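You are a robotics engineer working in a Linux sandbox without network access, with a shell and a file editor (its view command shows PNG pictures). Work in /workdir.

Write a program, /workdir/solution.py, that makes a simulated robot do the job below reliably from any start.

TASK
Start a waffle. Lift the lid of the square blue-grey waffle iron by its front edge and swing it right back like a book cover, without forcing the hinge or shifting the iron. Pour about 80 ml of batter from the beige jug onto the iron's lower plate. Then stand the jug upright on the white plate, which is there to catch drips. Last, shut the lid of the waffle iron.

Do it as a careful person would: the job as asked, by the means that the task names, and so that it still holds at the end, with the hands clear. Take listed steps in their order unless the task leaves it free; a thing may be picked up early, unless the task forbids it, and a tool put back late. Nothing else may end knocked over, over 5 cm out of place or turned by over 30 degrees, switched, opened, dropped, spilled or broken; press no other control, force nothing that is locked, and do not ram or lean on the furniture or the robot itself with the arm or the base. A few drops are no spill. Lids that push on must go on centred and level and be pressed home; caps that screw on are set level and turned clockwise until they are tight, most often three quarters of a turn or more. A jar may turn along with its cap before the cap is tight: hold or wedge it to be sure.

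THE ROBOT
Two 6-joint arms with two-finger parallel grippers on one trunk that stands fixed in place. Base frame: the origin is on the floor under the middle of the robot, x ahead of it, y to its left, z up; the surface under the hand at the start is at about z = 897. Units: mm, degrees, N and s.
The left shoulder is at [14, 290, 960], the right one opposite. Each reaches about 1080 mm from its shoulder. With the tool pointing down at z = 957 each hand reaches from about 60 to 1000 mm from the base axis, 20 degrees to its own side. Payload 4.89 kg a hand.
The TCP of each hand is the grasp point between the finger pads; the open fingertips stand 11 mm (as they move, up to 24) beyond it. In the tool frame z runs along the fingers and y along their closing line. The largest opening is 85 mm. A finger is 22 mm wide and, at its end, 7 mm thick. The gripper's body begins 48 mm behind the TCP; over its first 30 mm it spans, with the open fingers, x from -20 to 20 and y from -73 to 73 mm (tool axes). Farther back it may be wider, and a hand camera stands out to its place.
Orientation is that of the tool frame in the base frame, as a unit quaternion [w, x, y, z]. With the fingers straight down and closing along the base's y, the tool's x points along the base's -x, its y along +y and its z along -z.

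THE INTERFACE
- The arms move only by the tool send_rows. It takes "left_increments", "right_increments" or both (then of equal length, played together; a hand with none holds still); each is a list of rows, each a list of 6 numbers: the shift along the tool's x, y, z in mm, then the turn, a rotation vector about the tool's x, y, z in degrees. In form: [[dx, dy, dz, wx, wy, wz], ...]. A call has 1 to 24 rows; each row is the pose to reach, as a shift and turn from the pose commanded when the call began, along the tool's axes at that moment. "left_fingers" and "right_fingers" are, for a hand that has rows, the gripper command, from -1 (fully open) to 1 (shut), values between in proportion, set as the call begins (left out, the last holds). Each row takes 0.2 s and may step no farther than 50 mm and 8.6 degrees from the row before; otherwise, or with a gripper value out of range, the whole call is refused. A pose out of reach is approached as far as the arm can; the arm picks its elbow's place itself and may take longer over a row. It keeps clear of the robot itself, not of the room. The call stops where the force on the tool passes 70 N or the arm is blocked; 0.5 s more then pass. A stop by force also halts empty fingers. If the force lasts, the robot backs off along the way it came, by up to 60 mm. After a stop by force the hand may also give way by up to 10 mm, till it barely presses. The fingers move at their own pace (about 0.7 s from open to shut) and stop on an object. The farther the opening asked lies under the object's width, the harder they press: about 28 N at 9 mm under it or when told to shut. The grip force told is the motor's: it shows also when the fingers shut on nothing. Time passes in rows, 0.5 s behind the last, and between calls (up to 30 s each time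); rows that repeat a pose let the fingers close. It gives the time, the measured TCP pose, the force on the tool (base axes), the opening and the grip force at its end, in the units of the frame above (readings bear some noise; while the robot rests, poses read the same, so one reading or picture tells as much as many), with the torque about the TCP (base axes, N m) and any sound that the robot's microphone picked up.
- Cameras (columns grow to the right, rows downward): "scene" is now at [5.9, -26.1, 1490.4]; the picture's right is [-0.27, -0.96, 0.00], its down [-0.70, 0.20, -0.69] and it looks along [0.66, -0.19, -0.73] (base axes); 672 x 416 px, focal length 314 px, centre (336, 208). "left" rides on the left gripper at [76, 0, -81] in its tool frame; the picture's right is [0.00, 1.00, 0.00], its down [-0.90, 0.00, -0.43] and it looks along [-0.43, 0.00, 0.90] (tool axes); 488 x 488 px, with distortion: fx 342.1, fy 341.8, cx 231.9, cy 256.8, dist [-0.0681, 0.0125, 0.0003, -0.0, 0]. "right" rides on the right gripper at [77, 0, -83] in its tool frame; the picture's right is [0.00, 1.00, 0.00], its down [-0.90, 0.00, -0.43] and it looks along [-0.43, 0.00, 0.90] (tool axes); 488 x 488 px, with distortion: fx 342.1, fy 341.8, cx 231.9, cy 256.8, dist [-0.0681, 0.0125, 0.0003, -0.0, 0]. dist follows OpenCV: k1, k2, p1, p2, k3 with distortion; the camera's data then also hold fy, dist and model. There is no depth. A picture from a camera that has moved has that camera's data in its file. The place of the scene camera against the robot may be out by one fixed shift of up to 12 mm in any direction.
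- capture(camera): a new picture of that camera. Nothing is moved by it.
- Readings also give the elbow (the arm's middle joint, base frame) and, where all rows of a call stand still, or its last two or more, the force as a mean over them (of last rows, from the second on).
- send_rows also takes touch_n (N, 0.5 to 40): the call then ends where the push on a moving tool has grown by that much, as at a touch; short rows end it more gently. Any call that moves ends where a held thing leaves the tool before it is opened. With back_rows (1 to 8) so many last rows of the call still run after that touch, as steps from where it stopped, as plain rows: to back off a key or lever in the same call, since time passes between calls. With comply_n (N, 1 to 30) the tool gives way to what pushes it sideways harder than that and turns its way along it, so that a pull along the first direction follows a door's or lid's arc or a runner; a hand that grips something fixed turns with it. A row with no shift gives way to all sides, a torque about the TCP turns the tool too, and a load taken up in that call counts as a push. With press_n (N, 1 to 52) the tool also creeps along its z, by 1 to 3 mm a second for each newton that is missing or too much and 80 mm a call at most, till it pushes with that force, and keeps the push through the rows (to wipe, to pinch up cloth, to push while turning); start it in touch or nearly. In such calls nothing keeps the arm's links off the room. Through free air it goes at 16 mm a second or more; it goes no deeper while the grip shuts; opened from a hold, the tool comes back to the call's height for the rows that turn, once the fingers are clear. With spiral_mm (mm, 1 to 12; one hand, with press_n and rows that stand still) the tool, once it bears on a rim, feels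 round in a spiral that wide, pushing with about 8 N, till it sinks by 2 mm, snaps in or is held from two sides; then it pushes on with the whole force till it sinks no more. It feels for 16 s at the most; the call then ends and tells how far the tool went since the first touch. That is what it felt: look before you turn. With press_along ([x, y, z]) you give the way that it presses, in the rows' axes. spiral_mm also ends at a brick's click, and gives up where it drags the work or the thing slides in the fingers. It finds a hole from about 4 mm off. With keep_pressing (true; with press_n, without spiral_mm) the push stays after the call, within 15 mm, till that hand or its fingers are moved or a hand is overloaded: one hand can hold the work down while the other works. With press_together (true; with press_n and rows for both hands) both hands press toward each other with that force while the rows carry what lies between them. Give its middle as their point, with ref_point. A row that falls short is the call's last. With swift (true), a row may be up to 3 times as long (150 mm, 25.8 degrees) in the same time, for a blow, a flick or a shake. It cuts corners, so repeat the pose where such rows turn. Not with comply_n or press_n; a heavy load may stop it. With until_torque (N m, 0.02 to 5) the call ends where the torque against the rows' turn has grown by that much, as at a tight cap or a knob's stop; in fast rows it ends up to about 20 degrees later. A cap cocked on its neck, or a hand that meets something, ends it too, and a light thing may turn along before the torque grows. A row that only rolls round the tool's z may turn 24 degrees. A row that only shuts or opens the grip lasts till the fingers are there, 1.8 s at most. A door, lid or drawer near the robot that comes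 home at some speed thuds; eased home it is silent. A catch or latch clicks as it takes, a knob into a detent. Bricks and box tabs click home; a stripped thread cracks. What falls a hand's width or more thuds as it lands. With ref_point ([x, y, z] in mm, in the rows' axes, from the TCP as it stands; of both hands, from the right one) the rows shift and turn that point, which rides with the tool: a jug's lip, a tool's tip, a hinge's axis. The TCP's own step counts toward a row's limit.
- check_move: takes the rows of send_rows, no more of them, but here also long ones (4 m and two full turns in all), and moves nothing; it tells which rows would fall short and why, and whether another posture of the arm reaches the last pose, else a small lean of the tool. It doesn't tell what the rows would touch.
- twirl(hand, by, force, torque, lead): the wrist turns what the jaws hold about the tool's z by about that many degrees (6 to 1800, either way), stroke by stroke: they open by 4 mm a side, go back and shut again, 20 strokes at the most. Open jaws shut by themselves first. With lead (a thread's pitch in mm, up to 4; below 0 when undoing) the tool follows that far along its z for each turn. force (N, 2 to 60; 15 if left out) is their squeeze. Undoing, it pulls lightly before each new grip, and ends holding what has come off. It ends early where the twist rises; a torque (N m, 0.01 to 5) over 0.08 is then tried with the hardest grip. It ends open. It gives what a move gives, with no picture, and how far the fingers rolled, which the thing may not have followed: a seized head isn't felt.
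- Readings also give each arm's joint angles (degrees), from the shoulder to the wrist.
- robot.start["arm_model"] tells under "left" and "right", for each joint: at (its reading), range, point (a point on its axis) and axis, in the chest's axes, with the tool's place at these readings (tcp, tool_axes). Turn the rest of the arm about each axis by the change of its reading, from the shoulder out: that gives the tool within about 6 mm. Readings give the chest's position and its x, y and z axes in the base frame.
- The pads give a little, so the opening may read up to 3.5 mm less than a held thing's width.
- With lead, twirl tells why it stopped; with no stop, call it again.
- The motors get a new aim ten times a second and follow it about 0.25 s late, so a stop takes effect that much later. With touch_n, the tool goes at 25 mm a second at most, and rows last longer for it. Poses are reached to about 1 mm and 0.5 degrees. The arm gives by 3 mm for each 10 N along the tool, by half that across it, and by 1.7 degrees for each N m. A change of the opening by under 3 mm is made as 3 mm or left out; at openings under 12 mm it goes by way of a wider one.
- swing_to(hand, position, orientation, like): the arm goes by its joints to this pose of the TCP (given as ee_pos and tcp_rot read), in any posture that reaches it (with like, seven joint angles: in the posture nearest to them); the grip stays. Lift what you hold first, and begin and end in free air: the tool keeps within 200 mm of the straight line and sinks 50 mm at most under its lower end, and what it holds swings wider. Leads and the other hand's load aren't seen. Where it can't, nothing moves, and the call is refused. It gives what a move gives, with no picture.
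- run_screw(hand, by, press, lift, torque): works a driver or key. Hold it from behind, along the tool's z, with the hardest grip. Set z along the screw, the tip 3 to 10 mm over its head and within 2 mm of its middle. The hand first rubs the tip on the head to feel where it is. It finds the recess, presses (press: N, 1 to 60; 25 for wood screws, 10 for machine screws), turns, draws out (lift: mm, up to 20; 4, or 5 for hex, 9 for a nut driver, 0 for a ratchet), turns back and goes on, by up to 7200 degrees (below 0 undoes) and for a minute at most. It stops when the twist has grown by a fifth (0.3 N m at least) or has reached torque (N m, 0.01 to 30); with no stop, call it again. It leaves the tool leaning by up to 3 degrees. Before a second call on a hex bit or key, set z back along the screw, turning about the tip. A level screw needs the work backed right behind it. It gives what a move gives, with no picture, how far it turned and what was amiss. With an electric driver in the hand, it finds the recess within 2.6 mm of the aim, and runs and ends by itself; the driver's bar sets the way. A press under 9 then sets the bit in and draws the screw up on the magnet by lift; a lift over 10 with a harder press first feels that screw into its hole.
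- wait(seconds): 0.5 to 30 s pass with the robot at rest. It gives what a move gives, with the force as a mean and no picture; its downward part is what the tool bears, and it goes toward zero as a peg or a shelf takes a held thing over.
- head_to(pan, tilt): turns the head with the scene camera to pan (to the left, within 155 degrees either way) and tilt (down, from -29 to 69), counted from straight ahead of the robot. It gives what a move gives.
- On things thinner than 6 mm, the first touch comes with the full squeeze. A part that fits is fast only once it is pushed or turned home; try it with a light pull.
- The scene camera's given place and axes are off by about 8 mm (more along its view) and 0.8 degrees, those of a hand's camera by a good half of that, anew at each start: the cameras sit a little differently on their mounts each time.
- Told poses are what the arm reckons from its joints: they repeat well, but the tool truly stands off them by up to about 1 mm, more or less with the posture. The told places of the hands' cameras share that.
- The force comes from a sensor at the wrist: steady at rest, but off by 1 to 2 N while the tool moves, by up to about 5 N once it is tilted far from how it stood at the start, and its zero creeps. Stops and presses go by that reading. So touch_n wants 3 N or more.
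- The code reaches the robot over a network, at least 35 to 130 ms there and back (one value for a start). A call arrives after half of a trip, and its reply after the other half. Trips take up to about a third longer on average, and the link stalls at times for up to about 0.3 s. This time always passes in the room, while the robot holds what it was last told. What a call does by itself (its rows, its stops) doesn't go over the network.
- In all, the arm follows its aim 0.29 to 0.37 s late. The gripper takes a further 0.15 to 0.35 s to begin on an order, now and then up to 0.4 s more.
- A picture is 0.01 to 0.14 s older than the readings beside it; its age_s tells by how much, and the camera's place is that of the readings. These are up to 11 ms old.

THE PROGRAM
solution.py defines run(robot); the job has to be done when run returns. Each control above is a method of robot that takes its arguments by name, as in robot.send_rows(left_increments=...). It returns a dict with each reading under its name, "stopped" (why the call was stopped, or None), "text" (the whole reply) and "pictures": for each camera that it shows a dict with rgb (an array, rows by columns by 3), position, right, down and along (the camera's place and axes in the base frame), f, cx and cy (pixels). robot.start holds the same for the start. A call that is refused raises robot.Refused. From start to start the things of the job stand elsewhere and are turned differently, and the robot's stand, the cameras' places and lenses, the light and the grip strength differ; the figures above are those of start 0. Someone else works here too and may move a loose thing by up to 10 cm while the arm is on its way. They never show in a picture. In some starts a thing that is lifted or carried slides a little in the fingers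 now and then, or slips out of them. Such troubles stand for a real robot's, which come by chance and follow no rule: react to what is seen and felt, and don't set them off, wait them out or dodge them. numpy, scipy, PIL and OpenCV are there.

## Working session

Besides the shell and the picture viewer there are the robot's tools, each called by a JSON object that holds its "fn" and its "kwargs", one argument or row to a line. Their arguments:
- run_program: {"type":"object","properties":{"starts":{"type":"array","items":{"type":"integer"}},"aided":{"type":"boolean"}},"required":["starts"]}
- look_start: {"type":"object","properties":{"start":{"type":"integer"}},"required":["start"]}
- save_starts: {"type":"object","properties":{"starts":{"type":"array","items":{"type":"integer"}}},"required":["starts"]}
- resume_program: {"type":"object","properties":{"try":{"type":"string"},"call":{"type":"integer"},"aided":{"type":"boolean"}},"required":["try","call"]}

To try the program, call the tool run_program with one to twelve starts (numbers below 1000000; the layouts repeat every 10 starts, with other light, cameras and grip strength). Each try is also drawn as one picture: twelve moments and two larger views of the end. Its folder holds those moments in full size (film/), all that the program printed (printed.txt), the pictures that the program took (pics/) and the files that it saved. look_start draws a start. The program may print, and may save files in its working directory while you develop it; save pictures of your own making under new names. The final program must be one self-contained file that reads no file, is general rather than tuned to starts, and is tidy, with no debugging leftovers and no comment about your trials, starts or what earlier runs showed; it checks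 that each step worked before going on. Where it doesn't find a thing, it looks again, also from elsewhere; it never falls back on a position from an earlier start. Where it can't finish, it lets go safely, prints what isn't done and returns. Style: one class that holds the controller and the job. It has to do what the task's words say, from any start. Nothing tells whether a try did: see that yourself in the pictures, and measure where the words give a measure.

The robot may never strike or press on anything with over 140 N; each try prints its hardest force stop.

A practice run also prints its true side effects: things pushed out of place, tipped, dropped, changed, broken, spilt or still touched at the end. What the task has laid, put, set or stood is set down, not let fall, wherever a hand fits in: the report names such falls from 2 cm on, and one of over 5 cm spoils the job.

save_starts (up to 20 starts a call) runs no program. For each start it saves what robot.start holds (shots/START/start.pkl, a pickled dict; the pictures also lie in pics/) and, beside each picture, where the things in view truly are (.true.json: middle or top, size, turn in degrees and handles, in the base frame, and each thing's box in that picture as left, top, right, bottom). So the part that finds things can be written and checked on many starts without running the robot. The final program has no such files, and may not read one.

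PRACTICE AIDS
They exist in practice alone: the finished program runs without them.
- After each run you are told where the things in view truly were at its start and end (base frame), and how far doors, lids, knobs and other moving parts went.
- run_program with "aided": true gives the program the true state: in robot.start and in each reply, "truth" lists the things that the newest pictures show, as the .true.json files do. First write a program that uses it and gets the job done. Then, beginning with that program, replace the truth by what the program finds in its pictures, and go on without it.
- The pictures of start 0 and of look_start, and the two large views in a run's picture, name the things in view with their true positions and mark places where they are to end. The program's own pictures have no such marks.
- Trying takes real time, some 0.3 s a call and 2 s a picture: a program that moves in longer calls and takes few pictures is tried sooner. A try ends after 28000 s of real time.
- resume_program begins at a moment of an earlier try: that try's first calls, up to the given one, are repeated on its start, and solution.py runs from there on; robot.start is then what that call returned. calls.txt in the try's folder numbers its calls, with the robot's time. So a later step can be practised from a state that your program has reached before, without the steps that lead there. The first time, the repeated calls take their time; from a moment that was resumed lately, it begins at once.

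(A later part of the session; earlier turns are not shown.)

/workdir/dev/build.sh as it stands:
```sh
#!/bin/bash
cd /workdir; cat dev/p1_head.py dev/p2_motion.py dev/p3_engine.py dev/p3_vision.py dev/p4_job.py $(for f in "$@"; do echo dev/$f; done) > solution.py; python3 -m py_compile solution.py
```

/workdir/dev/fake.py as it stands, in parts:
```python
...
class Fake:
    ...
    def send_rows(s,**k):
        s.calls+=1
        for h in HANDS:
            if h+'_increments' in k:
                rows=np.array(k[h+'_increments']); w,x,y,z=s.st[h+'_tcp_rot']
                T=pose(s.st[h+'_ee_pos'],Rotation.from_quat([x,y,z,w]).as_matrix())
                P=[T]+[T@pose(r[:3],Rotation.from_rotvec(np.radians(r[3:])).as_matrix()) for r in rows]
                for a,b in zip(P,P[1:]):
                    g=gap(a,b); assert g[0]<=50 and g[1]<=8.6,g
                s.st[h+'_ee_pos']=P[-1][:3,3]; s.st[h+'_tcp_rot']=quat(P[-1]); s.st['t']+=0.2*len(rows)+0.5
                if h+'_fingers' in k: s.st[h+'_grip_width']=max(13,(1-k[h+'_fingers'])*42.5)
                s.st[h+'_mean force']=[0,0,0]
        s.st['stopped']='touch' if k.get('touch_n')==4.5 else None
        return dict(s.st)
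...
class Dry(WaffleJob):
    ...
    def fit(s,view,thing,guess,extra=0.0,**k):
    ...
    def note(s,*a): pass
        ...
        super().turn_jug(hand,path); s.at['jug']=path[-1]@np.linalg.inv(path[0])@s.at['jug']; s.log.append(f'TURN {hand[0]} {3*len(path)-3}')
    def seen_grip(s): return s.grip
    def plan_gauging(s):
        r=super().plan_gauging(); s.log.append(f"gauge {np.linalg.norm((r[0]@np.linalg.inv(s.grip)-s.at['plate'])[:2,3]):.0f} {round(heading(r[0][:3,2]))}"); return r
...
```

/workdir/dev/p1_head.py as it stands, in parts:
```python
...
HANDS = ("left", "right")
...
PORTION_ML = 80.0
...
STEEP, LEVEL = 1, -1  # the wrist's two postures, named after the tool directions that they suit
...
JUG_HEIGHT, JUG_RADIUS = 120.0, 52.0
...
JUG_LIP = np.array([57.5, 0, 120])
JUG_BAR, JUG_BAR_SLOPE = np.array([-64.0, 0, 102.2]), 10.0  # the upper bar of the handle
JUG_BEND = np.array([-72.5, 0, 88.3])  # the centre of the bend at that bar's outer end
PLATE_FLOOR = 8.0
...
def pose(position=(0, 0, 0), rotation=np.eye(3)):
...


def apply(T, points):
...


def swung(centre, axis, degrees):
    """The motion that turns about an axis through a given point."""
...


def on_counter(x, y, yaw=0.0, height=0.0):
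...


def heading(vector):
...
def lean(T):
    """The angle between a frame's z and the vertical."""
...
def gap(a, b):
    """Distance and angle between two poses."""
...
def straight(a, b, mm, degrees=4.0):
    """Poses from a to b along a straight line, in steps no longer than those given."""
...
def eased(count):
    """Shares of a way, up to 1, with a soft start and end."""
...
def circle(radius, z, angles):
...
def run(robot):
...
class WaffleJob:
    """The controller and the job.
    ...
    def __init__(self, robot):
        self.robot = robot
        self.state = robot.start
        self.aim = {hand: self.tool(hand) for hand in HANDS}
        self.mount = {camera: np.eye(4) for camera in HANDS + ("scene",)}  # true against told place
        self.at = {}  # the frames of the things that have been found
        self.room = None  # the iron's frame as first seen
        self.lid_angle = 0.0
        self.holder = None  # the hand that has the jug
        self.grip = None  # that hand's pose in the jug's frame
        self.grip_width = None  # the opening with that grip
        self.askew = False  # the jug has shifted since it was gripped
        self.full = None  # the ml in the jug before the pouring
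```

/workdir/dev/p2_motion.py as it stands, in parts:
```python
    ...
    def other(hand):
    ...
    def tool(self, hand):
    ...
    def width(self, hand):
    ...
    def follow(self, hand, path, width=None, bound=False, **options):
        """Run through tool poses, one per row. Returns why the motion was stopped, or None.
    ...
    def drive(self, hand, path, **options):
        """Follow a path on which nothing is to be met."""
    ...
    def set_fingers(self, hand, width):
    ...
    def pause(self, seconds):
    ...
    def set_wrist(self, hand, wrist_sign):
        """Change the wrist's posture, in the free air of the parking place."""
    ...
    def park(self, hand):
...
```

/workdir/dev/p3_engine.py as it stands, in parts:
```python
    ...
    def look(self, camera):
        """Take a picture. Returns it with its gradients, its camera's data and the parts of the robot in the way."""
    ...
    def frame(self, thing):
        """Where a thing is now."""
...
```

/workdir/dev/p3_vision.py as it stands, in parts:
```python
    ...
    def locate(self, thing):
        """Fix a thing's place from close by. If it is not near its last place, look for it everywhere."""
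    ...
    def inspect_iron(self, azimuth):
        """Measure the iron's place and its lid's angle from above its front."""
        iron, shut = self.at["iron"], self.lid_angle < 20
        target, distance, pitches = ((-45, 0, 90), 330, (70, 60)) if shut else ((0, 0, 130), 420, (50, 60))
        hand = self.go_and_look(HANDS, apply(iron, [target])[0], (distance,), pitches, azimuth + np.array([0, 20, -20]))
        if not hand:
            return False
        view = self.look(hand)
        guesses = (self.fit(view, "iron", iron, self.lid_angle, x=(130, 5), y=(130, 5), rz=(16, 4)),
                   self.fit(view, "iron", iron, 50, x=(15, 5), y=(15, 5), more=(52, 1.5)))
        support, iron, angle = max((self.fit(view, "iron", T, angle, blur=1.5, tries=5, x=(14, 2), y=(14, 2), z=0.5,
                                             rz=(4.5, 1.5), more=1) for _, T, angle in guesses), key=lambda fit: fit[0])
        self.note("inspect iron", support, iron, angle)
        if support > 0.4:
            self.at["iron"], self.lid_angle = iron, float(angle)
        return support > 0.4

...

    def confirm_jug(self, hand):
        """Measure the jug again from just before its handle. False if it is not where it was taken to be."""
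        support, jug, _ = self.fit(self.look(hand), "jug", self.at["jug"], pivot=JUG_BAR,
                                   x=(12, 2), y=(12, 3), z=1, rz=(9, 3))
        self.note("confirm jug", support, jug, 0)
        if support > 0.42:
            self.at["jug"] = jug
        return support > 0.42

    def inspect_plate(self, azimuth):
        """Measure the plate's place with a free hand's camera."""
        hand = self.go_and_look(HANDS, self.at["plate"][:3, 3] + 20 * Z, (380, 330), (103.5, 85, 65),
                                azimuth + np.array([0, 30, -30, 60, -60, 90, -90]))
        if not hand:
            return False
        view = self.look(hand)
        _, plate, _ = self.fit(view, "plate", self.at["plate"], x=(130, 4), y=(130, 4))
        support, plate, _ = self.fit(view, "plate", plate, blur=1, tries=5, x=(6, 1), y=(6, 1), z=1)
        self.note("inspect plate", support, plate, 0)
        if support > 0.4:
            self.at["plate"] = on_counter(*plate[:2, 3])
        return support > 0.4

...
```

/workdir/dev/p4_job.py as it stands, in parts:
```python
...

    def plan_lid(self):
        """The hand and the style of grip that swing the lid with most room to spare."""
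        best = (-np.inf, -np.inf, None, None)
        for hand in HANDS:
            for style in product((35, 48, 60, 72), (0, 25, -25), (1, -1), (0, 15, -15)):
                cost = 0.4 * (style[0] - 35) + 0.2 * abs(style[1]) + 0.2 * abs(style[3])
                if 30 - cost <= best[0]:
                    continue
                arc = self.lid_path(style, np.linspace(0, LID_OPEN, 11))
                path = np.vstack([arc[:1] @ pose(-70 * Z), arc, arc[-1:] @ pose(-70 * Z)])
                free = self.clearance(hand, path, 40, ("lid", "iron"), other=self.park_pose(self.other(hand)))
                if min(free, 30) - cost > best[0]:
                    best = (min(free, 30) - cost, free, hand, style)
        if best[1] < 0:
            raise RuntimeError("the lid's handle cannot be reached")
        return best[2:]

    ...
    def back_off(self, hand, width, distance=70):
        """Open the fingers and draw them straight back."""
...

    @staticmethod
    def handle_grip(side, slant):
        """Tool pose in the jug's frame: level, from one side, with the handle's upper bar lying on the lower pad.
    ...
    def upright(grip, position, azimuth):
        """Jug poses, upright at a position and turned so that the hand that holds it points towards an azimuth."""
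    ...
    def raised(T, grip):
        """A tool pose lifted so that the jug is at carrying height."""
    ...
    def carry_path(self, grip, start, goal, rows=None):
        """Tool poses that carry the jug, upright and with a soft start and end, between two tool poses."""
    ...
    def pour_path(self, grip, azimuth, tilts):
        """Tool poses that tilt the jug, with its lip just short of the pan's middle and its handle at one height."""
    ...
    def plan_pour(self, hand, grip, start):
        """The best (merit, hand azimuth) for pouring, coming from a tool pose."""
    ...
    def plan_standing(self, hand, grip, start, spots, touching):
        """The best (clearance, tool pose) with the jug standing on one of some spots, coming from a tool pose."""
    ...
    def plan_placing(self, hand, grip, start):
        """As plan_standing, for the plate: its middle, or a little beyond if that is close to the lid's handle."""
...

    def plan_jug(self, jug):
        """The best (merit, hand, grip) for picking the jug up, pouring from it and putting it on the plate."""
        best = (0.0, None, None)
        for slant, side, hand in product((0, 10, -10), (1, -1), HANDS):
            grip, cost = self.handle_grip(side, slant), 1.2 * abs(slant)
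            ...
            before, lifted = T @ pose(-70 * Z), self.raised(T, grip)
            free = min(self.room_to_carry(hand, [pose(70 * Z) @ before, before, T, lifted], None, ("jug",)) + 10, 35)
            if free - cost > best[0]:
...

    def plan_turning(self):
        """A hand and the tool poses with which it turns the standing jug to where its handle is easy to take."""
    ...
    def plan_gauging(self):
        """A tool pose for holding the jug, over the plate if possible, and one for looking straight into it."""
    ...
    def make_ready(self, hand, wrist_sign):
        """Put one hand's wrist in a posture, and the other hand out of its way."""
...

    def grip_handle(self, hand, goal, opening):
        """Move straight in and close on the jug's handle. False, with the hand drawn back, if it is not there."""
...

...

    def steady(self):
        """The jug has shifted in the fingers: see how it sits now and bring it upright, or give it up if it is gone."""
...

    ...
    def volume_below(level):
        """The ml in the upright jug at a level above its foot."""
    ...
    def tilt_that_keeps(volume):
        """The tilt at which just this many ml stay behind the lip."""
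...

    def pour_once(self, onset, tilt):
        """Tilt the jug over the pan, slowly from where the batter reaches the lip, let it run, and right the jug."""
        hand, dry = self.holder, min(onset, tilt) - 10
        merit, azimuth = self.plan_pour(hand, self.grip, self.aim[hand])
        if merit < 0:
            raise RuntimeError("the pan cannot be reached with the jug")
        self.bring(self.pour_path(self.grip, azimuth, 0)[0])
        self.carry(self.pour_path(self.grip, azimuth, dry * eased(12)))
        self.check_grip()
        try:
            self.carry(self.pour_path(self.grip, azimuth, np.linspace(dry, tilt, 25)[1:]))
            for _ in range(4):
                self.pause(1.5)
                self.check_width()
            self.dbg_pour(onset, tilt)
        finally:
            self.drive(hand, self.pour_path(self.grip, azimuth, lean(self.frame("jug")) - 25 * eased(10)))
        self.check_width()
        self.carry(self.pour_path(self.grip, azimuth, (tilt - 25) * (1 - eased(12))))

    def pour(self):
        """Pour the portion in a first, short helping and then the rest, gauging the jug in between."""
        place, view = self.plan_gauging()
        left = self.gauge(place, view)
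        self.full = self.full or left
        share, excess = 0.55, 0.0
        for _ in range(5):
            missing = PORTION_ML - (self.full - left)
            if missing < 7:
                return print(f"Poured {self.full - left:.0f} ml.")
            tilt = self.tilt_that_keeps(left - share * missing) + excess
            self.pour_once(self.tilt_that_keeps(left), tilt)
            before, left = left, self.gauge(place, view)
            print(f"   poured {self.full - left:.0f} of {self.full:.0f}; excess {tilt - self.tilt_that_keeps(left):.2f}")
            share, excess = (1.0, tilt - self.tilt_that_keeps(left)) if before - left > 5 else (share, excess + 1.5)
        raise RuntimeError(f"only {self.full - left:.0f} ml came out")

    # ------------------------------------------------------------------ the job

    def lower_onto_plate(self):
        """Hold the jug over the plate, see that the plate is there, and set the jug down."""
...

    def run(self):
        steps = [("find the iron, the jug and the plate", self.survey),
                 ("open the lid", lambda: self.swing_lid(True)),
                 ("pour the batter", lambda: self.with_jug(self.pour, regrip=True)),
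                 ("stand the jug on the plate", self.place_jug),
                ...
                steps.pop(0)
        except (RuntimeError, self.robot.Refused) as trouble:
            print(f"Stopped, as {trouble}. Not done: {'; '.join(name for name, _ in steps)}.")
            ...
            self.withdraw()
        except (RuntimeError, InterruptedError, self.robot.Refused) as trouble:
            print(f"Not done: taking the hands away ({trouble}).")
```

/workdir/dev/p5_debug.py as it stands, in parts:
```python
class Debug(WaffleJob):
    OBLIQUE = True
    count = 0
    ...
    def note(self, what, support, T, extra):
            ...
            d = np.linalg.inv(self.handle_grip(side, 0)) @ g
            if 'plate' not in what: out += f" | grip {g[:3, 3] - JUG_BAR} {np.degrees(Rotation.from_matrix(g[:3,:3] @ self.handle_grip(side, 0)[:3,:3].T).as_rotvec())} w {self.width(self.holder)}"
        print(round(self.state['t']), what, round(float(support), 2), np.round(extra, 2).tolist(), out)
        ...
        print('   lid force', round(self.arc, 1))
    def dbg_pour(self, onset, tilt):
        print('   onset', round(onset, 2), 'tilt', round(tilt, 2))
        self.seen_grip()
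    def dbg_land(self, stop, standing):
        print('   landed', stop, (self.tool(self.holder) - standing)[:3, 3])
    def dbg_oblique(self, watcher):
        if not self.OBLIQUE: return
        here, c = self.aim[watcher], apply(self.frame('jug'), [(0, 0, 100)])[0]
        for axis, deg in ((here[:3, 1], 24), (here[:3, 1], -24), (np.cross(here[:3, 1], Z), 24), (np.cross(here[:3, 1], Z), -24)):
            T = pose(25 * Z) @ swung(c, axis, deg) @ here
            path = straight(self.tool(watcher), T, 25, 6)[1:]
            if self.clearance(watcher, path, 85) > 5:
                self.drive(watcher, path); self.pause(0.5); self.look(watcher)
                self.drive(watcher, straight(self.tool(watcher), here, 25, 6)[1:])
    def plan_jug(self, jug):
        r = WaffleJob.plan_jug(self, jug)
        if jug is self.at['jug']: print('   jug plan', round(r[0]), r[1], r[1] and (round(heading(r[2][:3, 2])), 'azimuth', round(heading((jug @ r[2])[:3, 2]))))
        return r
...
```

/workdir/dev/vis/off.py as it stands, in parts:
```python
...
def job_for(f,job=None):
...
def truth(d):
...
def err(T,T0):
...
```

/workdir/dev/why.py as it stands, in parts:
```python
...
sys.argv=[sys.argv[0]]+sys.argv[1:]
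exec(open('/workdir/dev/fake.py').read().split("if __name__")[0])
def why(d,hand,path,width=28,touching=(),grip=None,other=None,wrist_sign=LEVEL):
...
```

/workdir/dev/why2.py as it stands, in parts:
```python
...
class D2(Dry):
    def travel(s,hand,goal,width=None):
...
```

View /workdir/dev/v1.png

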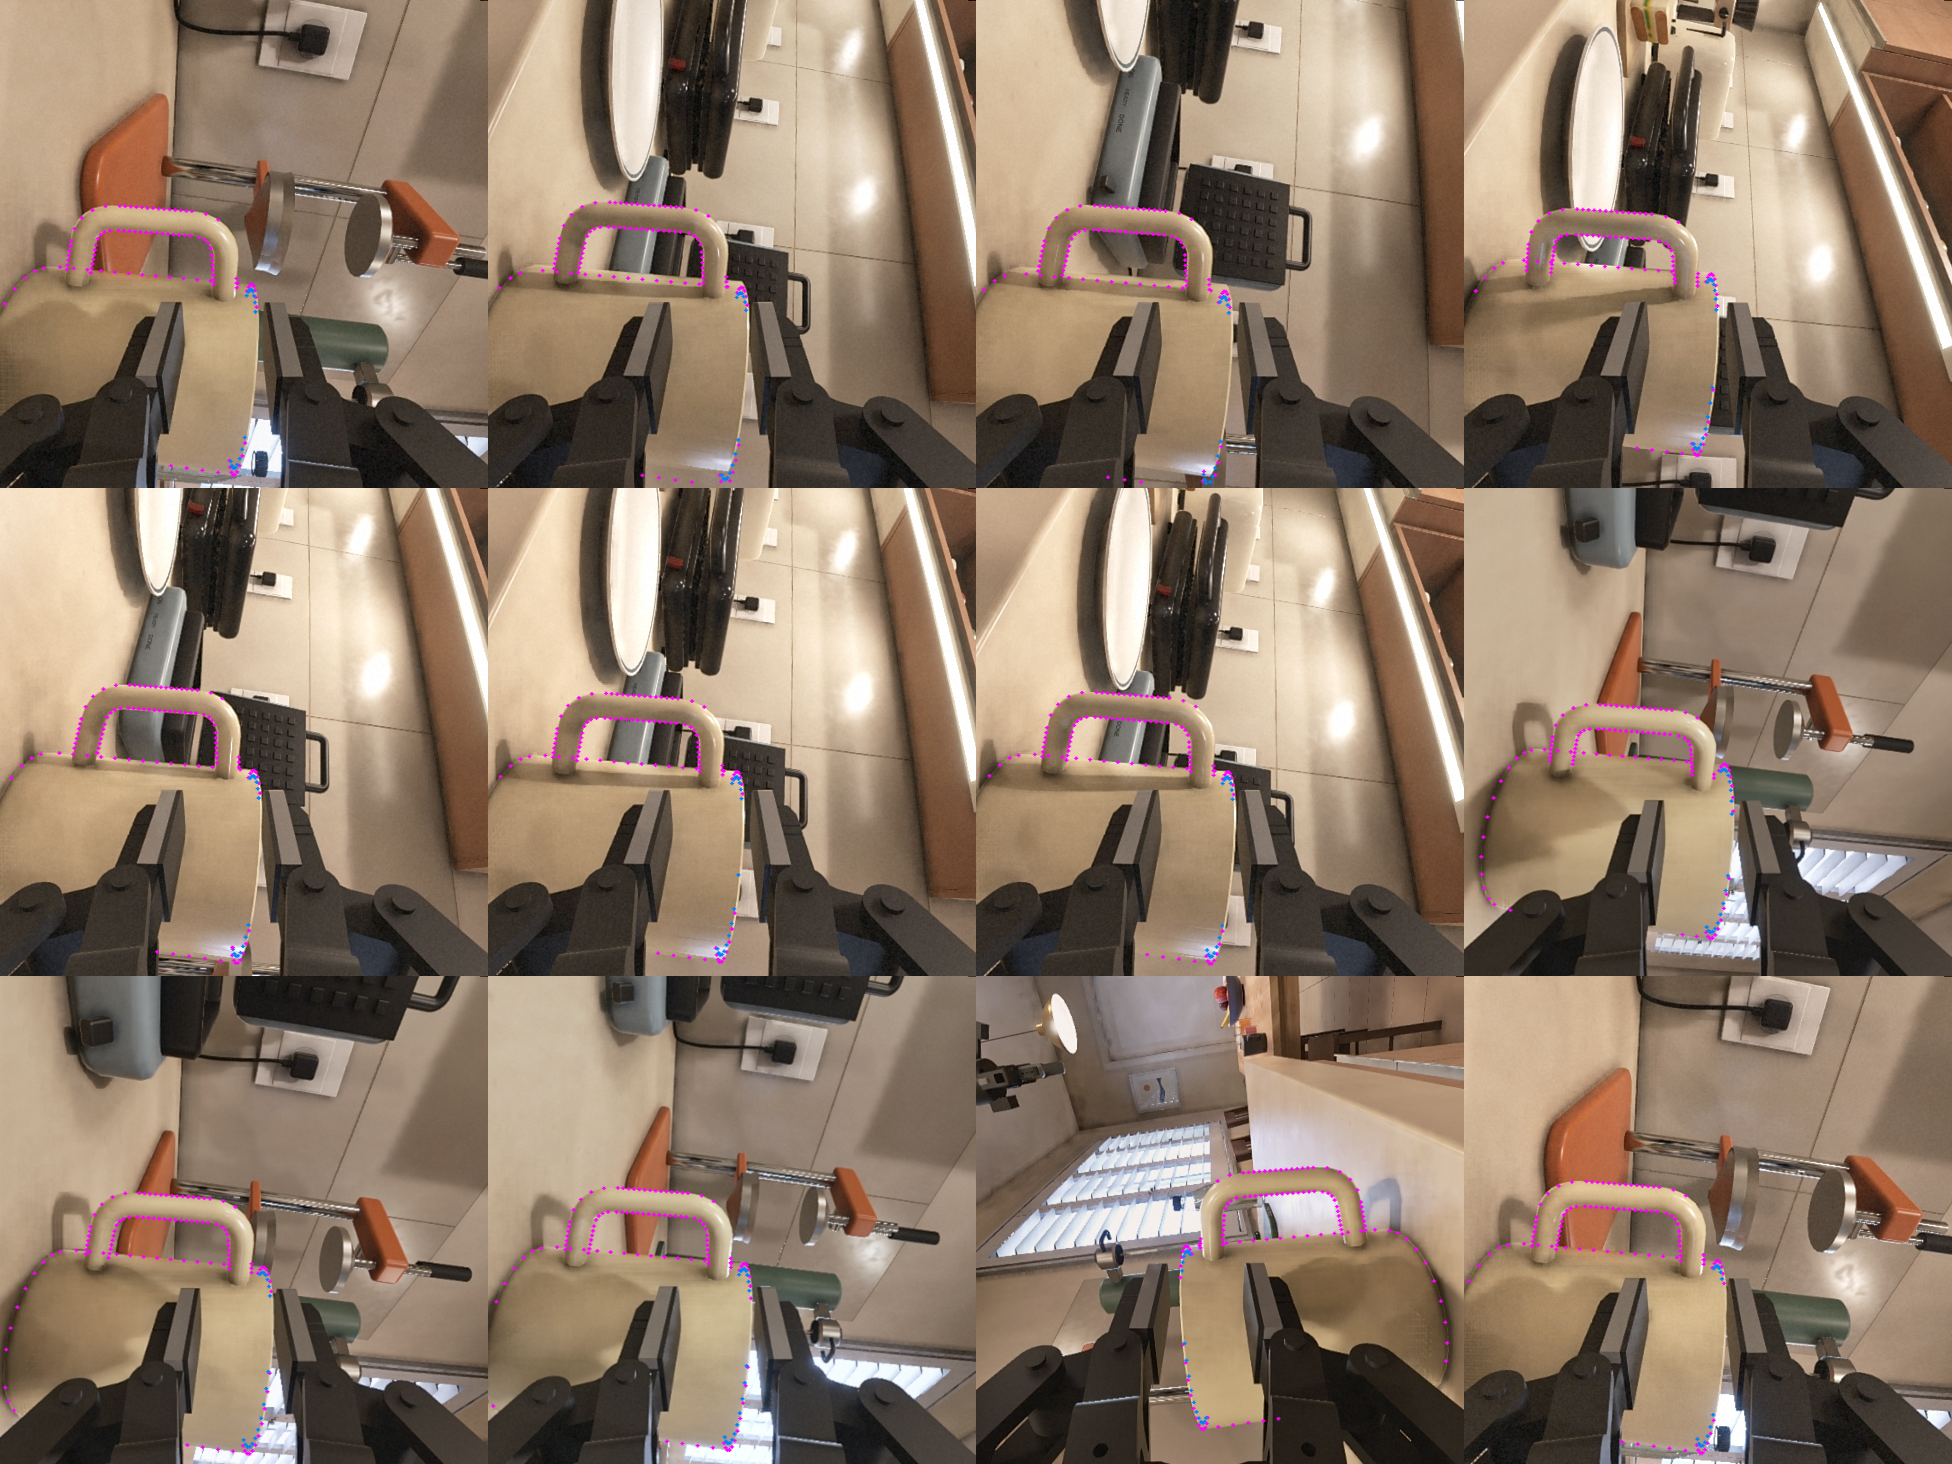

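View /workdir/dev/v.png

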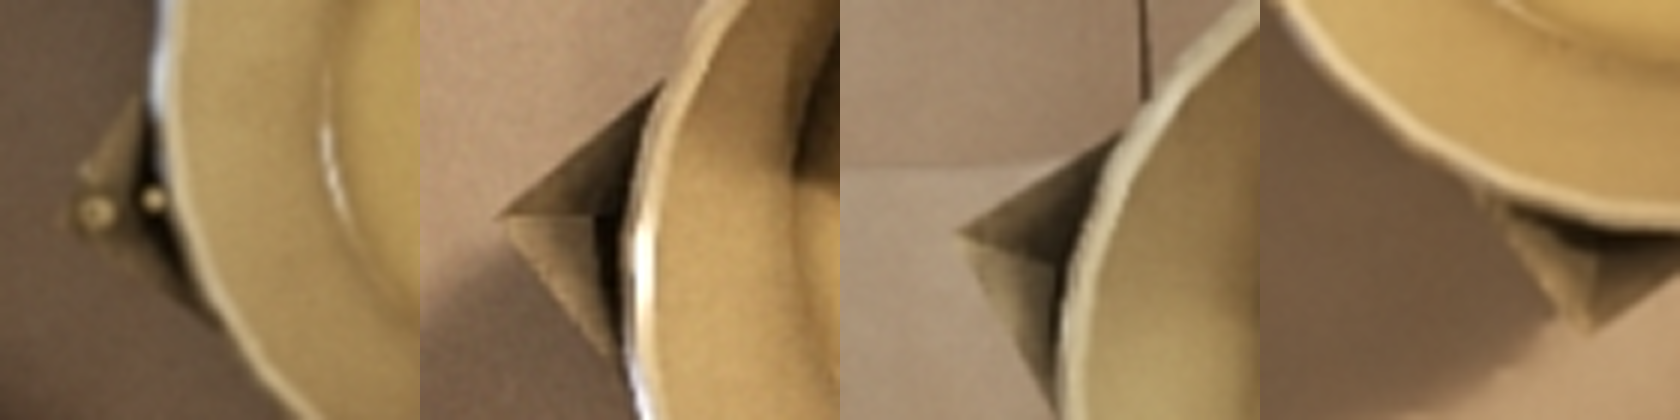

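```bash
cd /workdir; python3 - <<'E'
p='dev/p3_vision.py'; s=open(p).read()
s=s.replace('''self.at["jug"], pivot=JUG_BAR,
                                   x=(12, 2), y=(12, 3), z=1, rz=(9, 3))''','''self.at["jug"], tries=5, x=(10, 2), y=1, z=1, rz=(14, 2))''')
open(p,'w').write(s)
E
python3 dev/vis/s10.py runs/018_start0/*confirm_jug.pkl runs/018_start3/*confirm_jug.pkl runs/018_start[17]/*confirm_jug.pkl runs/016*/*confirm_jug.pkl
cat > dev/vis/s11.py <<'E'
exec(open('/workdir/dev/vis/off.py').read())
rng=np.random.default_rng(0); rows=[]
for f in sys.argv[1:]:
    job=job_for(f); d=job.d; job.mount=d.get('mount',job.mount); job.holder=None; job.lid_angle=d.get('lid',98)
    job.at=dict(d['at']); view=job.look(d['cam']); F=truth(d).get('jug'); job.look=lambda c:view
    for k in range(30):
        r=rng.uniform(5,100); a=rng.uniform(0,360); job.at=dict(d['at']); job.at['jug']=d['at']['jug']@pose(circle(r,0,a))
        job.note=lambda what,s,T,x:rows.append((r,s,*((apply(T,[JUG_BAR])-apply(F,[JUG_BAR]))[0]@F[:3,:3]),err(T,F)[3]))
        job.confirm_jug(d['cam'])
rows=np.array(rows); ok=rows[:,1]>0.42
print(ok.sum(),len(rows)); print(rows[ok][np.argsort(rows[ok][:,0])]); print(np.sort(rows[rows[:,0]>35,1])[-10:])
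E
python3 dev/vis/s11.py runs/018_start0/{08,24}_confirm_jug.pkl runs/018_start3/*confirm_jug.pkl runs/018_start[17]/*confirm_jug.pkl
```

```text
018_start0/08_confirm_jug.pkl confirm jug 0.65 0.00 err [1.45 1.65 1.6 ] yaw -1.1
018_start0/15_confirm_jug.pkl confirm jug 0.68 0.00 err [0.71 0.24 1.49] yaw -0.7
018_start0/24_confirm_jug.pkl confirm jug 0.68 0.00 err [0.83 1.25 1.5 ] yaw -0.7
018_start0/36_confirm_jug.pkl confirm jug 0.61 0.00 err [1.14 1.14 1.71] yaw -1.1
018_start0/57_confirm_jug.pkl confirm jug 0.55 0.00 err [0.52 1.58 1.34] yaw -2.1
018_start0/61_confirm_jug.pkl confirm jug 0.67 0.00 err [1.   0.13 1.62] yaw -0.2
018_start0/69_confirm_jug.pkl confirm jug 0.65 0.00 err [0.26 0.75 1.45] yaw -0.5
018_start3/08_confirm_jug.pkl confirm jug 0.55 0.00 err [-0.13  0.62  0.72] yaw 0.5
018_start3/16_confirm_jug.pkl confirm jug 0.63 0.00 err [-0.71  1.45  0.68] yaw -0.3
018_start1/09_confirm_jug.pkl confirm jug 0.60 0.00 err [-0.19  0.69 -0.18] yaw -0.7
018_start7/09_confirm_jug.pkl confirm jug 0.61 0.00 err [0.3  0.13 0.14] yaw -0.1
016_start0/08_confirm_jug.pkl confirm jug 0.63 0.00 err [1.7  1.81 1.56] yaw -1.4
016_start9/08_confirm_jug.pkl confirm jug 0.60 0.00 err [-0.33  1.1   0.95] yaw -0.9
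22 180
[[  5.61   0.5   -0.11   1.12   0.48  -5.58]
 [  5.95   0.46   1.24   3.28   0.57   1.25]
 [  6.15   0.47   2.16  -5.32   0.54   0.38]
 [  6.4    0.56   2.32   3.37   0.58  -7.73]
 [  7.69   0.52   1.08   2.22   1.46   2.84]
 [  8.85   0.57   0.94  -0.34   1.5   -7.07]
 [  8.89   0.61   1.46   1.73   1.59  -0.92]
 [  9.09   0.48   1.57   0.67   1.17  -7.41]
 [ 10.98   0.46  -1.68  -2.99   0.38  -6.7 ]
 [ 11.2    0.47   0.46  -0.12  -0.14  -9.08]
 [ 11.99   0.52   1.6    6.71   1.61  -1.48]
 [ 12.47   0.44   1.44   0.23   1.23  -8.08]
 [ 12.98   0.51   1.5   -0.65   1.59  -9.64]
 [ 13.34   0.46  -0.92   2.97   0.45   4.75]
 [ 15.92   0.43   0.02  -3.81   1.19 -10.74]
 [ 17.83   0.49   1.34  -1.82   1.58 -14.24]
 [ 18.2    0.45   0.39  -1.33   0.12 -14.89]
 [ 18.42   0.48  -1.18  -2.99   0.33 -11.79]
 [ 21.66   0.43   0.81  -6.69   0.02 -10.8 ]
 [ 23.74   0.49  -1.54  -4.44   0.49 -15.86]
 [ 32.92   0.46  -2.22  -8.48  -0.51 -22.76]
 [ 33.38   0.46  -1.29  -8.53  -0.81 -18.9 ]]
[0.27 0.28 0.29 0.3  0.3  0.3  0.32 0.32 0.32 0.35]
```

```bash
cd /workdir; cp dev/p4_job.py dev/p4_old2.py; python3 - <<'E'
p='dev/p1_head.py'; s=open(p).read()
s=s.replace('''JUG_BAR, JUG_BAR_SLOPE = np.array([-64.0, 0, 102.2]), 10.0  # the upper bar of the handle
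JUG_BEND = np.array([-72.5, 0, 88.3])  # the centre of the bend at that bar's outer end''','''JUG_TOE = np.array([46.0, 0, 0])  # the edge of the foot under the spout
JUG_BAR, JUG_BAR_SLOPE = np.array([-64.3, 0, 102.3]), 6.5  # the upper bar of the handle
JUG_BEND = np.array([-81.0, 0, 96])  # the bend at that bar's outer end
FLAT_GRIP = (8.0, 14.5)  # the openings at which that bar lies flat between the pads''')
s=s.replace('''        self.grip_width = None  # the opening with that grip
        self.askew = False  # the jug has shifted since it was gripped
''','')
open(p,'w').write(s)

p='dev/p3_vision.py'; s=open(p).read()
a=s.index('    def confirm_jug'); b=s.index('    def inspect_plate')
s=s[:a]+'''    def confirm_jug(self, hand):
        """Measure the jug again from just before its handle. False if it is not where it was taken to be."""
        support, jug, _ = self.fit(self.look(hand), "jug", self.at["jug"], tries=5, x=(10, 2), y=1, z=1, rz=(14, 2))
        self.note("confirm jug", support, jug, 0)
        found = support > 0.38 + 0.014 * np.linalg.norm(apply(jug, [JUG_BAR]) - apply(self.at["jug"], [JUG_BAR]))
        if found:
            self.at["jug"] = jug
        return found

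'''+s[b:]
s=s.replace('''        view = self.look(hand)
        _, plate, _ =''','''        view = self.look(hand)
        if self.holder:
            self.see_grip(view)
        _, plate, _ =''')
a=s.index('    def seen_grip')
s=s[:a]+'''    def watch_iron(self):
        """See by the head that the iron is still in its place, or else measure it anew."""
        support, iron, _ = self.fit(self.look("scene"), "iron", self.at["iron"], self.lid_angle, blur=1.5,
                                    x=(130, 5), y=(130, 5))
        self.note("watch iron", support, iron, 0)
        if support > 0.3 and gap(iron, self.at["iron"])[0] > 35:
            self.locate("iron")
            self.park(self.other(self.holder))

    def see_grip(self, view):
        """Learn from a picture from above how the jug sits in the fingers now. False if it is not made out."""
        support, jug, _ = self.fit(view, "jug", self.frame("jug"), tries=5, x=(10, 2), y=(30, 2), z=(4, 2), rz=(22, 2))
        self.note("see grip", support, jug, 0)
        if support > 0.4:
            self.grip = np.linalg.inv(jug) @ self.tool(self.holder)
        return support > 0.4

    def read_level(self, watcher):
        """The batter's level above the foot of the held jug, seen from straight above; None if it is not made out."""
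        self.pause(1.5)
        view = self.look(watcher)
        self.check_width()
        if not self.see_grip(view):
            return None
        support, jug, level = self.fit(view, "batter", self.frame("jug"), 55, pivot=JUG_HEIGHT * Z, blur=1.5, tries=5,
                                       more=(50, 2), rx=(6, 1), ry=(6, 1))
        self.note("level", support, jug, level)
        return float(level) if support > 0.35 else None
'''
open(p,'w').write(s)

p='dev/p4_job.py'; s=open(p).read()
s=s.replace('[pose(70 * Z) @ before, before, T, lifted]','[pose(90 * Z) @ before, before, T, lifted]')
a=s.index('    def grip_handle'); b=s.index('    @staticmethod\n    def volume_below')
s=s[:a]+'''    def feel_way(self, hand, goal, mm=4.0):
        """Move straight to a pose in short rows, stopping at a light touch. True if nothing was met."""
        return not self.follow(hand, straight(self.tool(hand), goal, mm)[1:], touch_n=4.5)

    def grip_handle(self, hand, goal, opening):
        """Move straight in and close on the jug's handle. False, with the hand drawn back, if it is not there."""
        if self.feel_way(hand, goal):
            self.set_fingers(hand, 0)
            if FLAT_GRIP[0] < self.width(hand) < FLAT_GRIP[1]:
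                return True
        self.back_off(hand, opening)
        return False

    def turn_jug(self, hand, path):
        """Turn the standing jug on the spot, by its handle from above."""
        self.make_ready(hand, STEEP)
        self.travel(hand, path[0] @ pose(-70 * Z), width=34)
        if self.grip_handle(hand, path[0], 34):
            self.follow(hand, path[1:], bound=True)
            self.back_off(hand, 34)

    def take_jug(self):
        """Grip the jug by its handle and lift it."""
        for _ in range(6):
            self.locate("jug")
            merit, hand, grip = self.plan_jug(self.at["jug"])
            turner, turning = self.plan_turning() if merit < 5 else (None, None)
            if turner:
                self.turn_jug(turner, turning)
                continue
            if not hand:
                break
            self.make_ready(hand, LEVEL)
            before = self.at["jug"] @ grip @ pose(-70 * Z)
            self.travel(hand, pose(90 * Z) @ before, width=28)
            if (self.feel_way(hand, before) and self.confirm_jug(hand)
                    and self.grip_handle(hand, self.at["jug"] @ grip, 28)):
                self.holder, self.grip = hand, grip
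                self.carry(straight(self.aim[hand], pose(15 * Z) @ self.aim[hand], 3)[1:])
                return self.bring(self.raised(self.aim[hand], grip))
            self.drive(hand, straight(self.tool(hand), pose(90 * Z) @ before, 15)[1:])
        raise RuntimeError("the jug's handle could not be gripped")

    def check_width(self):
        """Feel that the handle's bar still lies flat between the pads."""
        if not FLAT_GRIP[0] < self.width(self.holder) < FLAT_GRIP[1]:
            raise InterruptedError

    def carry(self, path):
        """Follow a path with the jug, feeling on the way that it stays in the fingers."""
        for first in range(0, len(path), 12):
            try:
                self.drive(self.holder, path[first:first + 12], bound=first > 0)
            finally:
                self.check_width()

    def bring(self, goal):
        self.carry(self.carry_path(self.grip, self.aim[self.holder], goal))

    def set_down(self, standing):
        """Lower the jug till it touches, ease it upright on the lower finger if it hung, and draw the finger out."""
        hand, jug = self.holder, standing @ np.linalg.inv(self.grip)
        self.feel_way(hand, pose(-12 * Z) @ standing, 1.2)
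        self.dbg_land(standing)
        arc = jug @ swung(JUG_TOE, Y, np.arange(0, 51)) @ np.r_[self.grip[:3, 3], 1]
        back = [arc[0, k] - np.interp(self.tool(hand)[2, 3], arc[:, 2], arc[:, k]) for k in range(3)]
        self.at["jug"], self.holder = pose(np.multiply(back, (1, 1, 0))) @ jug, None
        if back[2] < -5:
            self.set_fingers(hand, 28)
            self.follow(hand, straight(self.tool(hand), pose(back) @ self.tool(hand), 2)[1:])
        self.back_off(hand, 28)

    def set_aside(self):
        """Stand the jug on a free spot of the counter, however it sits in the fingers.

        A jug that has slid hangs forward from the handle's bend, which spreads the fingers."""
        hand = self.holder
        self.pause(0.5)
        if self.width(hand) < 5:
            self.at["jug"], self.holder = on_counter(*self.frame("jug")[:2, 3]), None
            return self.back_off(hand, 28)
        slid, here = np.interp(self.width(hand), (13.5, 17), (0, 1)), self.tool(hand)
        self.grip = pose(slid * (JUG_BEND - JUG_BAR)) @ swung(JUG_BAR, Y, -25 * slid) @ self.grip
        level = self.upright(self.grip, np.zeros(3), heading(here[:3, 2])) @ self.grip
        self.drive(hand, straight(here, self.raised(pose(here[:3, 3], level[:3, :3]), self.grip), 8, 3)[1:])
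        spots = apply(self.room, list(product((-260, -210), range(-330, 100, 60), (0,))))
        free, T = self.plan_standing(hand, self.grip, self.aim[hand], spots, ("counter",))
        if free < 0:
            raise RuntimeError("there is no room to put the jug down")
        for goal in (self.raised(T, self.grip), pose(75 * Z) @ T):
            self.drive(hand, self.carry_path(self.grip, self.aim[hand], goal))
        self.set_down(T)

    def with_jug(self, task):
        """Do a task with the jug in hand. If it slides in the fingers, put it down, grip it anew and go on."""
        for _ in range(8):
            try:
                if not self.holder:
                    self.take_jug()
                return task()
            except InterruptedError:
                print("The jug slid in the fingers.")
                self.set_aside()
        raise RuntimeError("the jug does not stay in the fingers")

    # ------------------------------------------------------------------ pouring

    def gauge(self):
        """Show the jug to the other hand's camera. Returns the ml in it and renews the knowledge of the grip."""
        watcher, (place, view) = self.other(self.holder), self.plan_gauging()
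        self.bring(place)
        try:
            for roll in (0, 25, -25):
                self.travel(watcher, swung(self.frame("jug")[:3, 3], Z, roll) @ view, width=85)
                level = self.read_level(watcher)
                if level is not None:
                    return self.volume_below(level)
        finally:
            self.park(watcher)
        raise RuntimeError("the batter's level cannot be read")

'''+s[b:]
a=s.index('    def pour_once'); b=s.index('    def run(self)')
s=s[:a]+'''    def pour_once(self, onset, tilt):
        """Tilt the jug over the pan, slowly from where the batter reaches the lip, let it run, and right the jug."""
        hand, dry = self.holder, min(onset, tilt) - 10
        if apply(np.linalg.inv(self.grip), [JUG_BAR])[0, 2] > 11:
            raise InterruptedError
        self.watch_iron()
        merit, azimuth = self.plan_pour(hand, self.grip, self.aim[hand])
        if merit < 0:
            raise RuntimeError("the pan cannot be reached with the jug")
        self.bring(self.pour_path(self.grip, azimuth, 0)[0])
        self.carry(self.pour_path(self.grip, azimuth, dry * eased(12)))
        try:
            self.carry(self.pour_path(self.grip, azimuth, np.linspace(dry, tilt, 25)[1:]))
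            for _ in range(3):
                self.pause(2)
                self.check_width()
            self.dbg_pour(onset, tilt)
        finally:
            self.drive(hand, self.pour_path(self.grip, azimuth, lean(self.frame("jug")) - 25 * eased(10)))
        self.check_width()
        self.carry(self.pour_path(self.grip, azimuth, (tilt - 25) * (1 - eased(12))))

    def pour(self):
        """Pour the portion in a first, short helping and then the rest, gauging the jug in between."""
        left = self.gauge()
        self.full = self.full or left
        share, excess = 0.55, 0.0
        for _ in range(6):
            missing = PORTION_ML - (self.full - left)
            if missing < 7:
                return print(f"Poured {self.full - left:.0f} ml.")
            tilt = self.tilt_that_keeps(left - share * missing) + excess
            self.pour_once(self.tilt_that_keeps(left), tilt)
            before, left = left, self.gauge()
            print(f"   poured {self.full - left:.0f} of {self.full:.0f}; excess {tilt - self.tilt_that_keeps(left):.2f}")
            share, excess = (1.0, tilt - self.tilt_that_keeps(left)) if before - left > 5 else (share, excess + 1.0)
        raise RuntimeError(f"only {self.full - left:.0f} ml came out")

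    # ------------------------------------------------------------------ the job

    def lower_onto_plate(self):
        """Hold the jug over the plate, see that the plate is there, and set the jug down."""
        hand = self.holder
        for _ in range(4):
            free, T = self.plan_placing(hand, self.grip, self.aim[hand])
            if free < 0:
                break
            self.bring(self.raised(T, self.grip))
            self.bring(pose(70 * Z) @ T)
            plate, spot = self.at["plate"], T @ np.linalg.inv(self.grip)
            self.locate("plate")
            self.park(self.other(hand))
            shift = self.at["plate"][:3, 3] - plate[:3, 3]
            if np.linalg.norm(shift) < 25:
                T = self.upright(self.grip, spot[:3, 3] + shift, heading(T[:3, 2])) @ self.grip
                self.bring(pose(16 * Z) @ T)
                return self.set_down(T)
            self.bring(self.raised(T, self.grip))
        raise RuntimeError("the plate cannot be reached with the jug")

    def place_jug(self):
        """Stand the jug on the plate, and see that it stands there."""
        for _ in range(3):
            self.with_jug(self.lower_onto_plate)
            for hand in HANDS:
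                self.set_wrist(hand, STEEP)
            self.locate("jug")
            self.locate("plate")
            if np.linalg.norm((self.at["jug"] - self.at["plate"])[:2, 3]) < 25:
                return
        raise RuntimeError("the jug does not stand on the plate")

    def withdraw(self):
        """Put down the jug if it is still held, and take the hands out of the way."""
        if self.holder:
            self.set_aside()
        for hand in HANDS:
            if self.width(hand) < 25:
                self.back_off(hand, 34)
            self.park(hand)

'''+s[b:]
s=s.replace('self.with_jug(self.pour, regrip=True)','self.with_jug(self.pour)').replace('except (RuntimeError, InterruptedError, self.robot.Refused)','except (RuntimeError, self.robot.Refused)')
open(p,'w').write(s)

p='dev/p5_debug.py'; s=open(p).read()
s=s.replace('OBLIQUE = True','OBLIQUE = False')
a=s.index('    def dbg_pour'); b=s.index('    def plan_jug')
s=s[:a]+'''    def dbg_pour(self, onset, tilt):
        t = ''
        if self.robot.start.get('truth'):
            self.look(self.holder); t = self.seen.get('batter jug', {}).get('tilt')
        print('   onset', round(onset, 2), 'tilt', round(tilt, 2), 'true', t, 'width', self.width(self.holder))
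    def dbg_land(self, standing):
        print('   landed', (self.state['stopped'] or '')[:20], (self.tool(self.holder) - standing)[:3, 3], self.width(self.holder))
    def check_width(self):
        w = self.width(self.holder)
        if w != getattr(self, 'w', None): print(round(self.state['t']), '   width', w)
        self.w = w
        WaffleJob.check_width(self)
    def feel_way(self, hand, goal, mm=4.0):
        r = WaffleJob.feel_way(self, hand, goal, mm)
        if not r and mm > 2: print(round(self.state['t']), '   TOUCHED', (np.linalg.inv(goal) @ self.tool(hand))[:3, 3], self.state[hand + '_contact_force'])
        return r
'''+s[b:]
a=s.index('    def steady'); b=s.index('    def plan_lid')
s=s[:a]+s[b:]
s=s.replace("if 'plate' not in what: out +=","if 'plate' not in what and 'iron' not in what: out +=")
open(p,'w').write(s)
p='dev/fake.py'; s=open(p).read()
s=s.replace("s.st['stopped']='touch' if k.get('touch_n')==4.5 else None","s.st['stopped']=None").replace("    def seen_grip(s): return s.grip\n","")
open(p,'w').write(s)
E
dev/build.sh p5_debug.py; nproc; (for a in 0 5 10 15; do python3 dev/fake.py $a $((a+5)) & done; wait) 2>&1 | sort -n | cut -c1-230
```

```text
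2
0 [-186. -328.] -100 [-230.  100.] lid l (35, 0, 1, 0) | jug 34 r 90 az -10 | gauge 0 30 | gauge 0 30 | gauge 0 30 | lid r (48, 0, -1, -15) 102 297 4.4
1 [-299. -216.] -106 [-265.  123.] lid l (35, 0, 1, 0) | jug 23 l 80 az -26 | gauge 0 -30 | gauge 0 -30 | gauge 0 -30 | lid l (60, 0, -1, 0) 106 311 4.1
2 [-214. -148.] -61 [-252.   93.] lid l (35, 0, 1, 0) | jug 35 r 90 az 29 | gauge 0 30 | gauge 0 30 | gauge 0 30 | lid l (60, 0, -1, -15) 99 291 3.5
3 [-262. -196.] -102 [-230.  100.] lid l (35, 0, 1, 0) | jug 4 l 80 az -22 | TURN l 15 | jug 28 l 90 az -27 | gauge 0 -30 | gauge 0 0 | gauge 0 0 | lid r (48, 0, -1, -15) 119 344 4.7
4 [-228. -267.] 122 [-265.  122.] lid l (35, 0, 1, 0) | jug 22 r -90 az 32 | gauge 0 30 | gauge 0 30 | gauge 0 30 | lid l (60, 0, -1, 0) 105 290 4.0
5 [-229. -317.] 101 [-264.   69.] lid l (35, 0, 1, 0) | jug 8 r -100 az 1 | gauge 0 0 | gauge 0 0 | gauge 0 0 | lid l (48, 25, 1, -15) 99 287 3.8
6 [-181. -192.] 14 [-262.  121.] lid l (35, 0, 1, 0) | jug 35 l -90 az -76 | gauge 124 -60 | gauge 124 -60 | gauge 124 -60 | lid l (60, 0, -1, 0) 100 288 5.3
7 [-243. -118.] -10 [-230.  100.] lid l (35, 0, 1, 0) | TURN l 15 | jug 33 l -90 az -85 | gauge 0 -60 | gauge 0 -60 | gauge 0 -60 | lid r (48, 0, -1, -15) 111 336 4.9
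8 [-272. -138.] -120 [-230.  100.] lid l (35, 0, 1, 15) | jug 35 l 90 az -30 | gauge 0 -30 | gauge 0 0 | gauge 0 0 | lid l (60, 0, -1, -15) 105 299 3.2
9 [-282. -163.] -130 [-254.  146.] lid l (35, 0, 1, 0) | jug 34 l 90 az -40 | gauge 147 -30 | gauge 147 0 | gauge 147 0 | lid l (60, 0, -1, 0) 105 294 3.6
10 [-186. -328.] -100 [-230.  100.] lid l (35, 0, 1, 0) | jug 34 r 90 az -10 | gauge 0 30 | gauge 0 30 | gauge 0 30 | lid r (48, 0, -1, -15) 102 297 4.2
11 [-299. -216.] -106 [-265.  123.] lid l (35, 0, 1, 0) | jug 23 l 80 az -26 | gauge 0 -30 | gauge 0 -30 | gauge 0 -30 | lid l (60, 0, -1, 0) 106 311 3.9
12 [-214. -148.] -61 [-252.   93.] lid l (35, 0, 1, 0) | jug 35 r 90 az 29 | gauge 0 30 | gauge 0 30 | gauge 0 30 | lid l (60, 0, -1, -15) 99 291 3.3
13 [-262. -196.] -102 [-230.  100.] lid l (35, 0, 1, 0) | jug 4 l 80 az -22 | TURN l 15 | jug 28 l 90 az -27 | gauge 0 -30 | gauge 0 0 | gauge 0 0 | lid r (48, 0, -1, -15) 119 344 4.5
14 [-228. -267.] 122 [-265.  122.] lid l (35, 0, 1, 0) | jug 22 r -90 az 32 | gauge 0 30 | gauge 0 30 | gauge 0 30 | lid l (60, 0, -1, 0) 105 291 3.9
15 [-229. -317.] 102 [-264.   69.] lid l (35, 0, 1, 0) | jug 8 r -100 az 2 | gauge 0 0 | gauge 0 0 | gauge 0 0 | lid l (48, 25, 1, -15) 99 286 4.1
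16 [-181. -192.] 14 [-262.  121.] lid l (35, 0, 1, 0) | jug 35 l -90 az -76 | gauge 124 -60 | gauge 124 -60 | gauge 124 -60 | lid l (60, 0, -1, 0) 100 288 5.5
17 [-243. -118.] -10 [-230.  100.] lid l (35, 0, 1, 0) | TURN l 15 | jug 33 l -90 az -85 | gauge 0 -60 | gauge 0 -60 | gauge 0 -60 | lid r (48, 0, -1, -15) 111 336 5.1
18 [-272. -138.] -120 [-230.  100.] lid l (35, 0, 1, 15) | jug 35 l 90 az -30 | gauge 0 -30 | gauge 0 0 | gauge 0 0 | lid l (60, 0, -1, -15) 105 299 3.4
19 [-282. -163.] -130 [-254.  146.] lid l (35, 0, 1, 0) | jug 34 l 90 az -40 | gauge 147 -30 | gauge 147 0 | gauge 147 0 | lid l (60, 0, -1, 0) 105 294 3.2
```

```bash
cd /workdir; sed -i 's/self.follow(hand, straight(self.tool(hand), pose(back) @ self.tool(hand), 2)\[1:\])/self.feel_way(hand, pose(back) @ self.tool(hand), 2)/' dev/p4_job.py; dev/build.sh p5_debug.py
```

```text
(no output)
```

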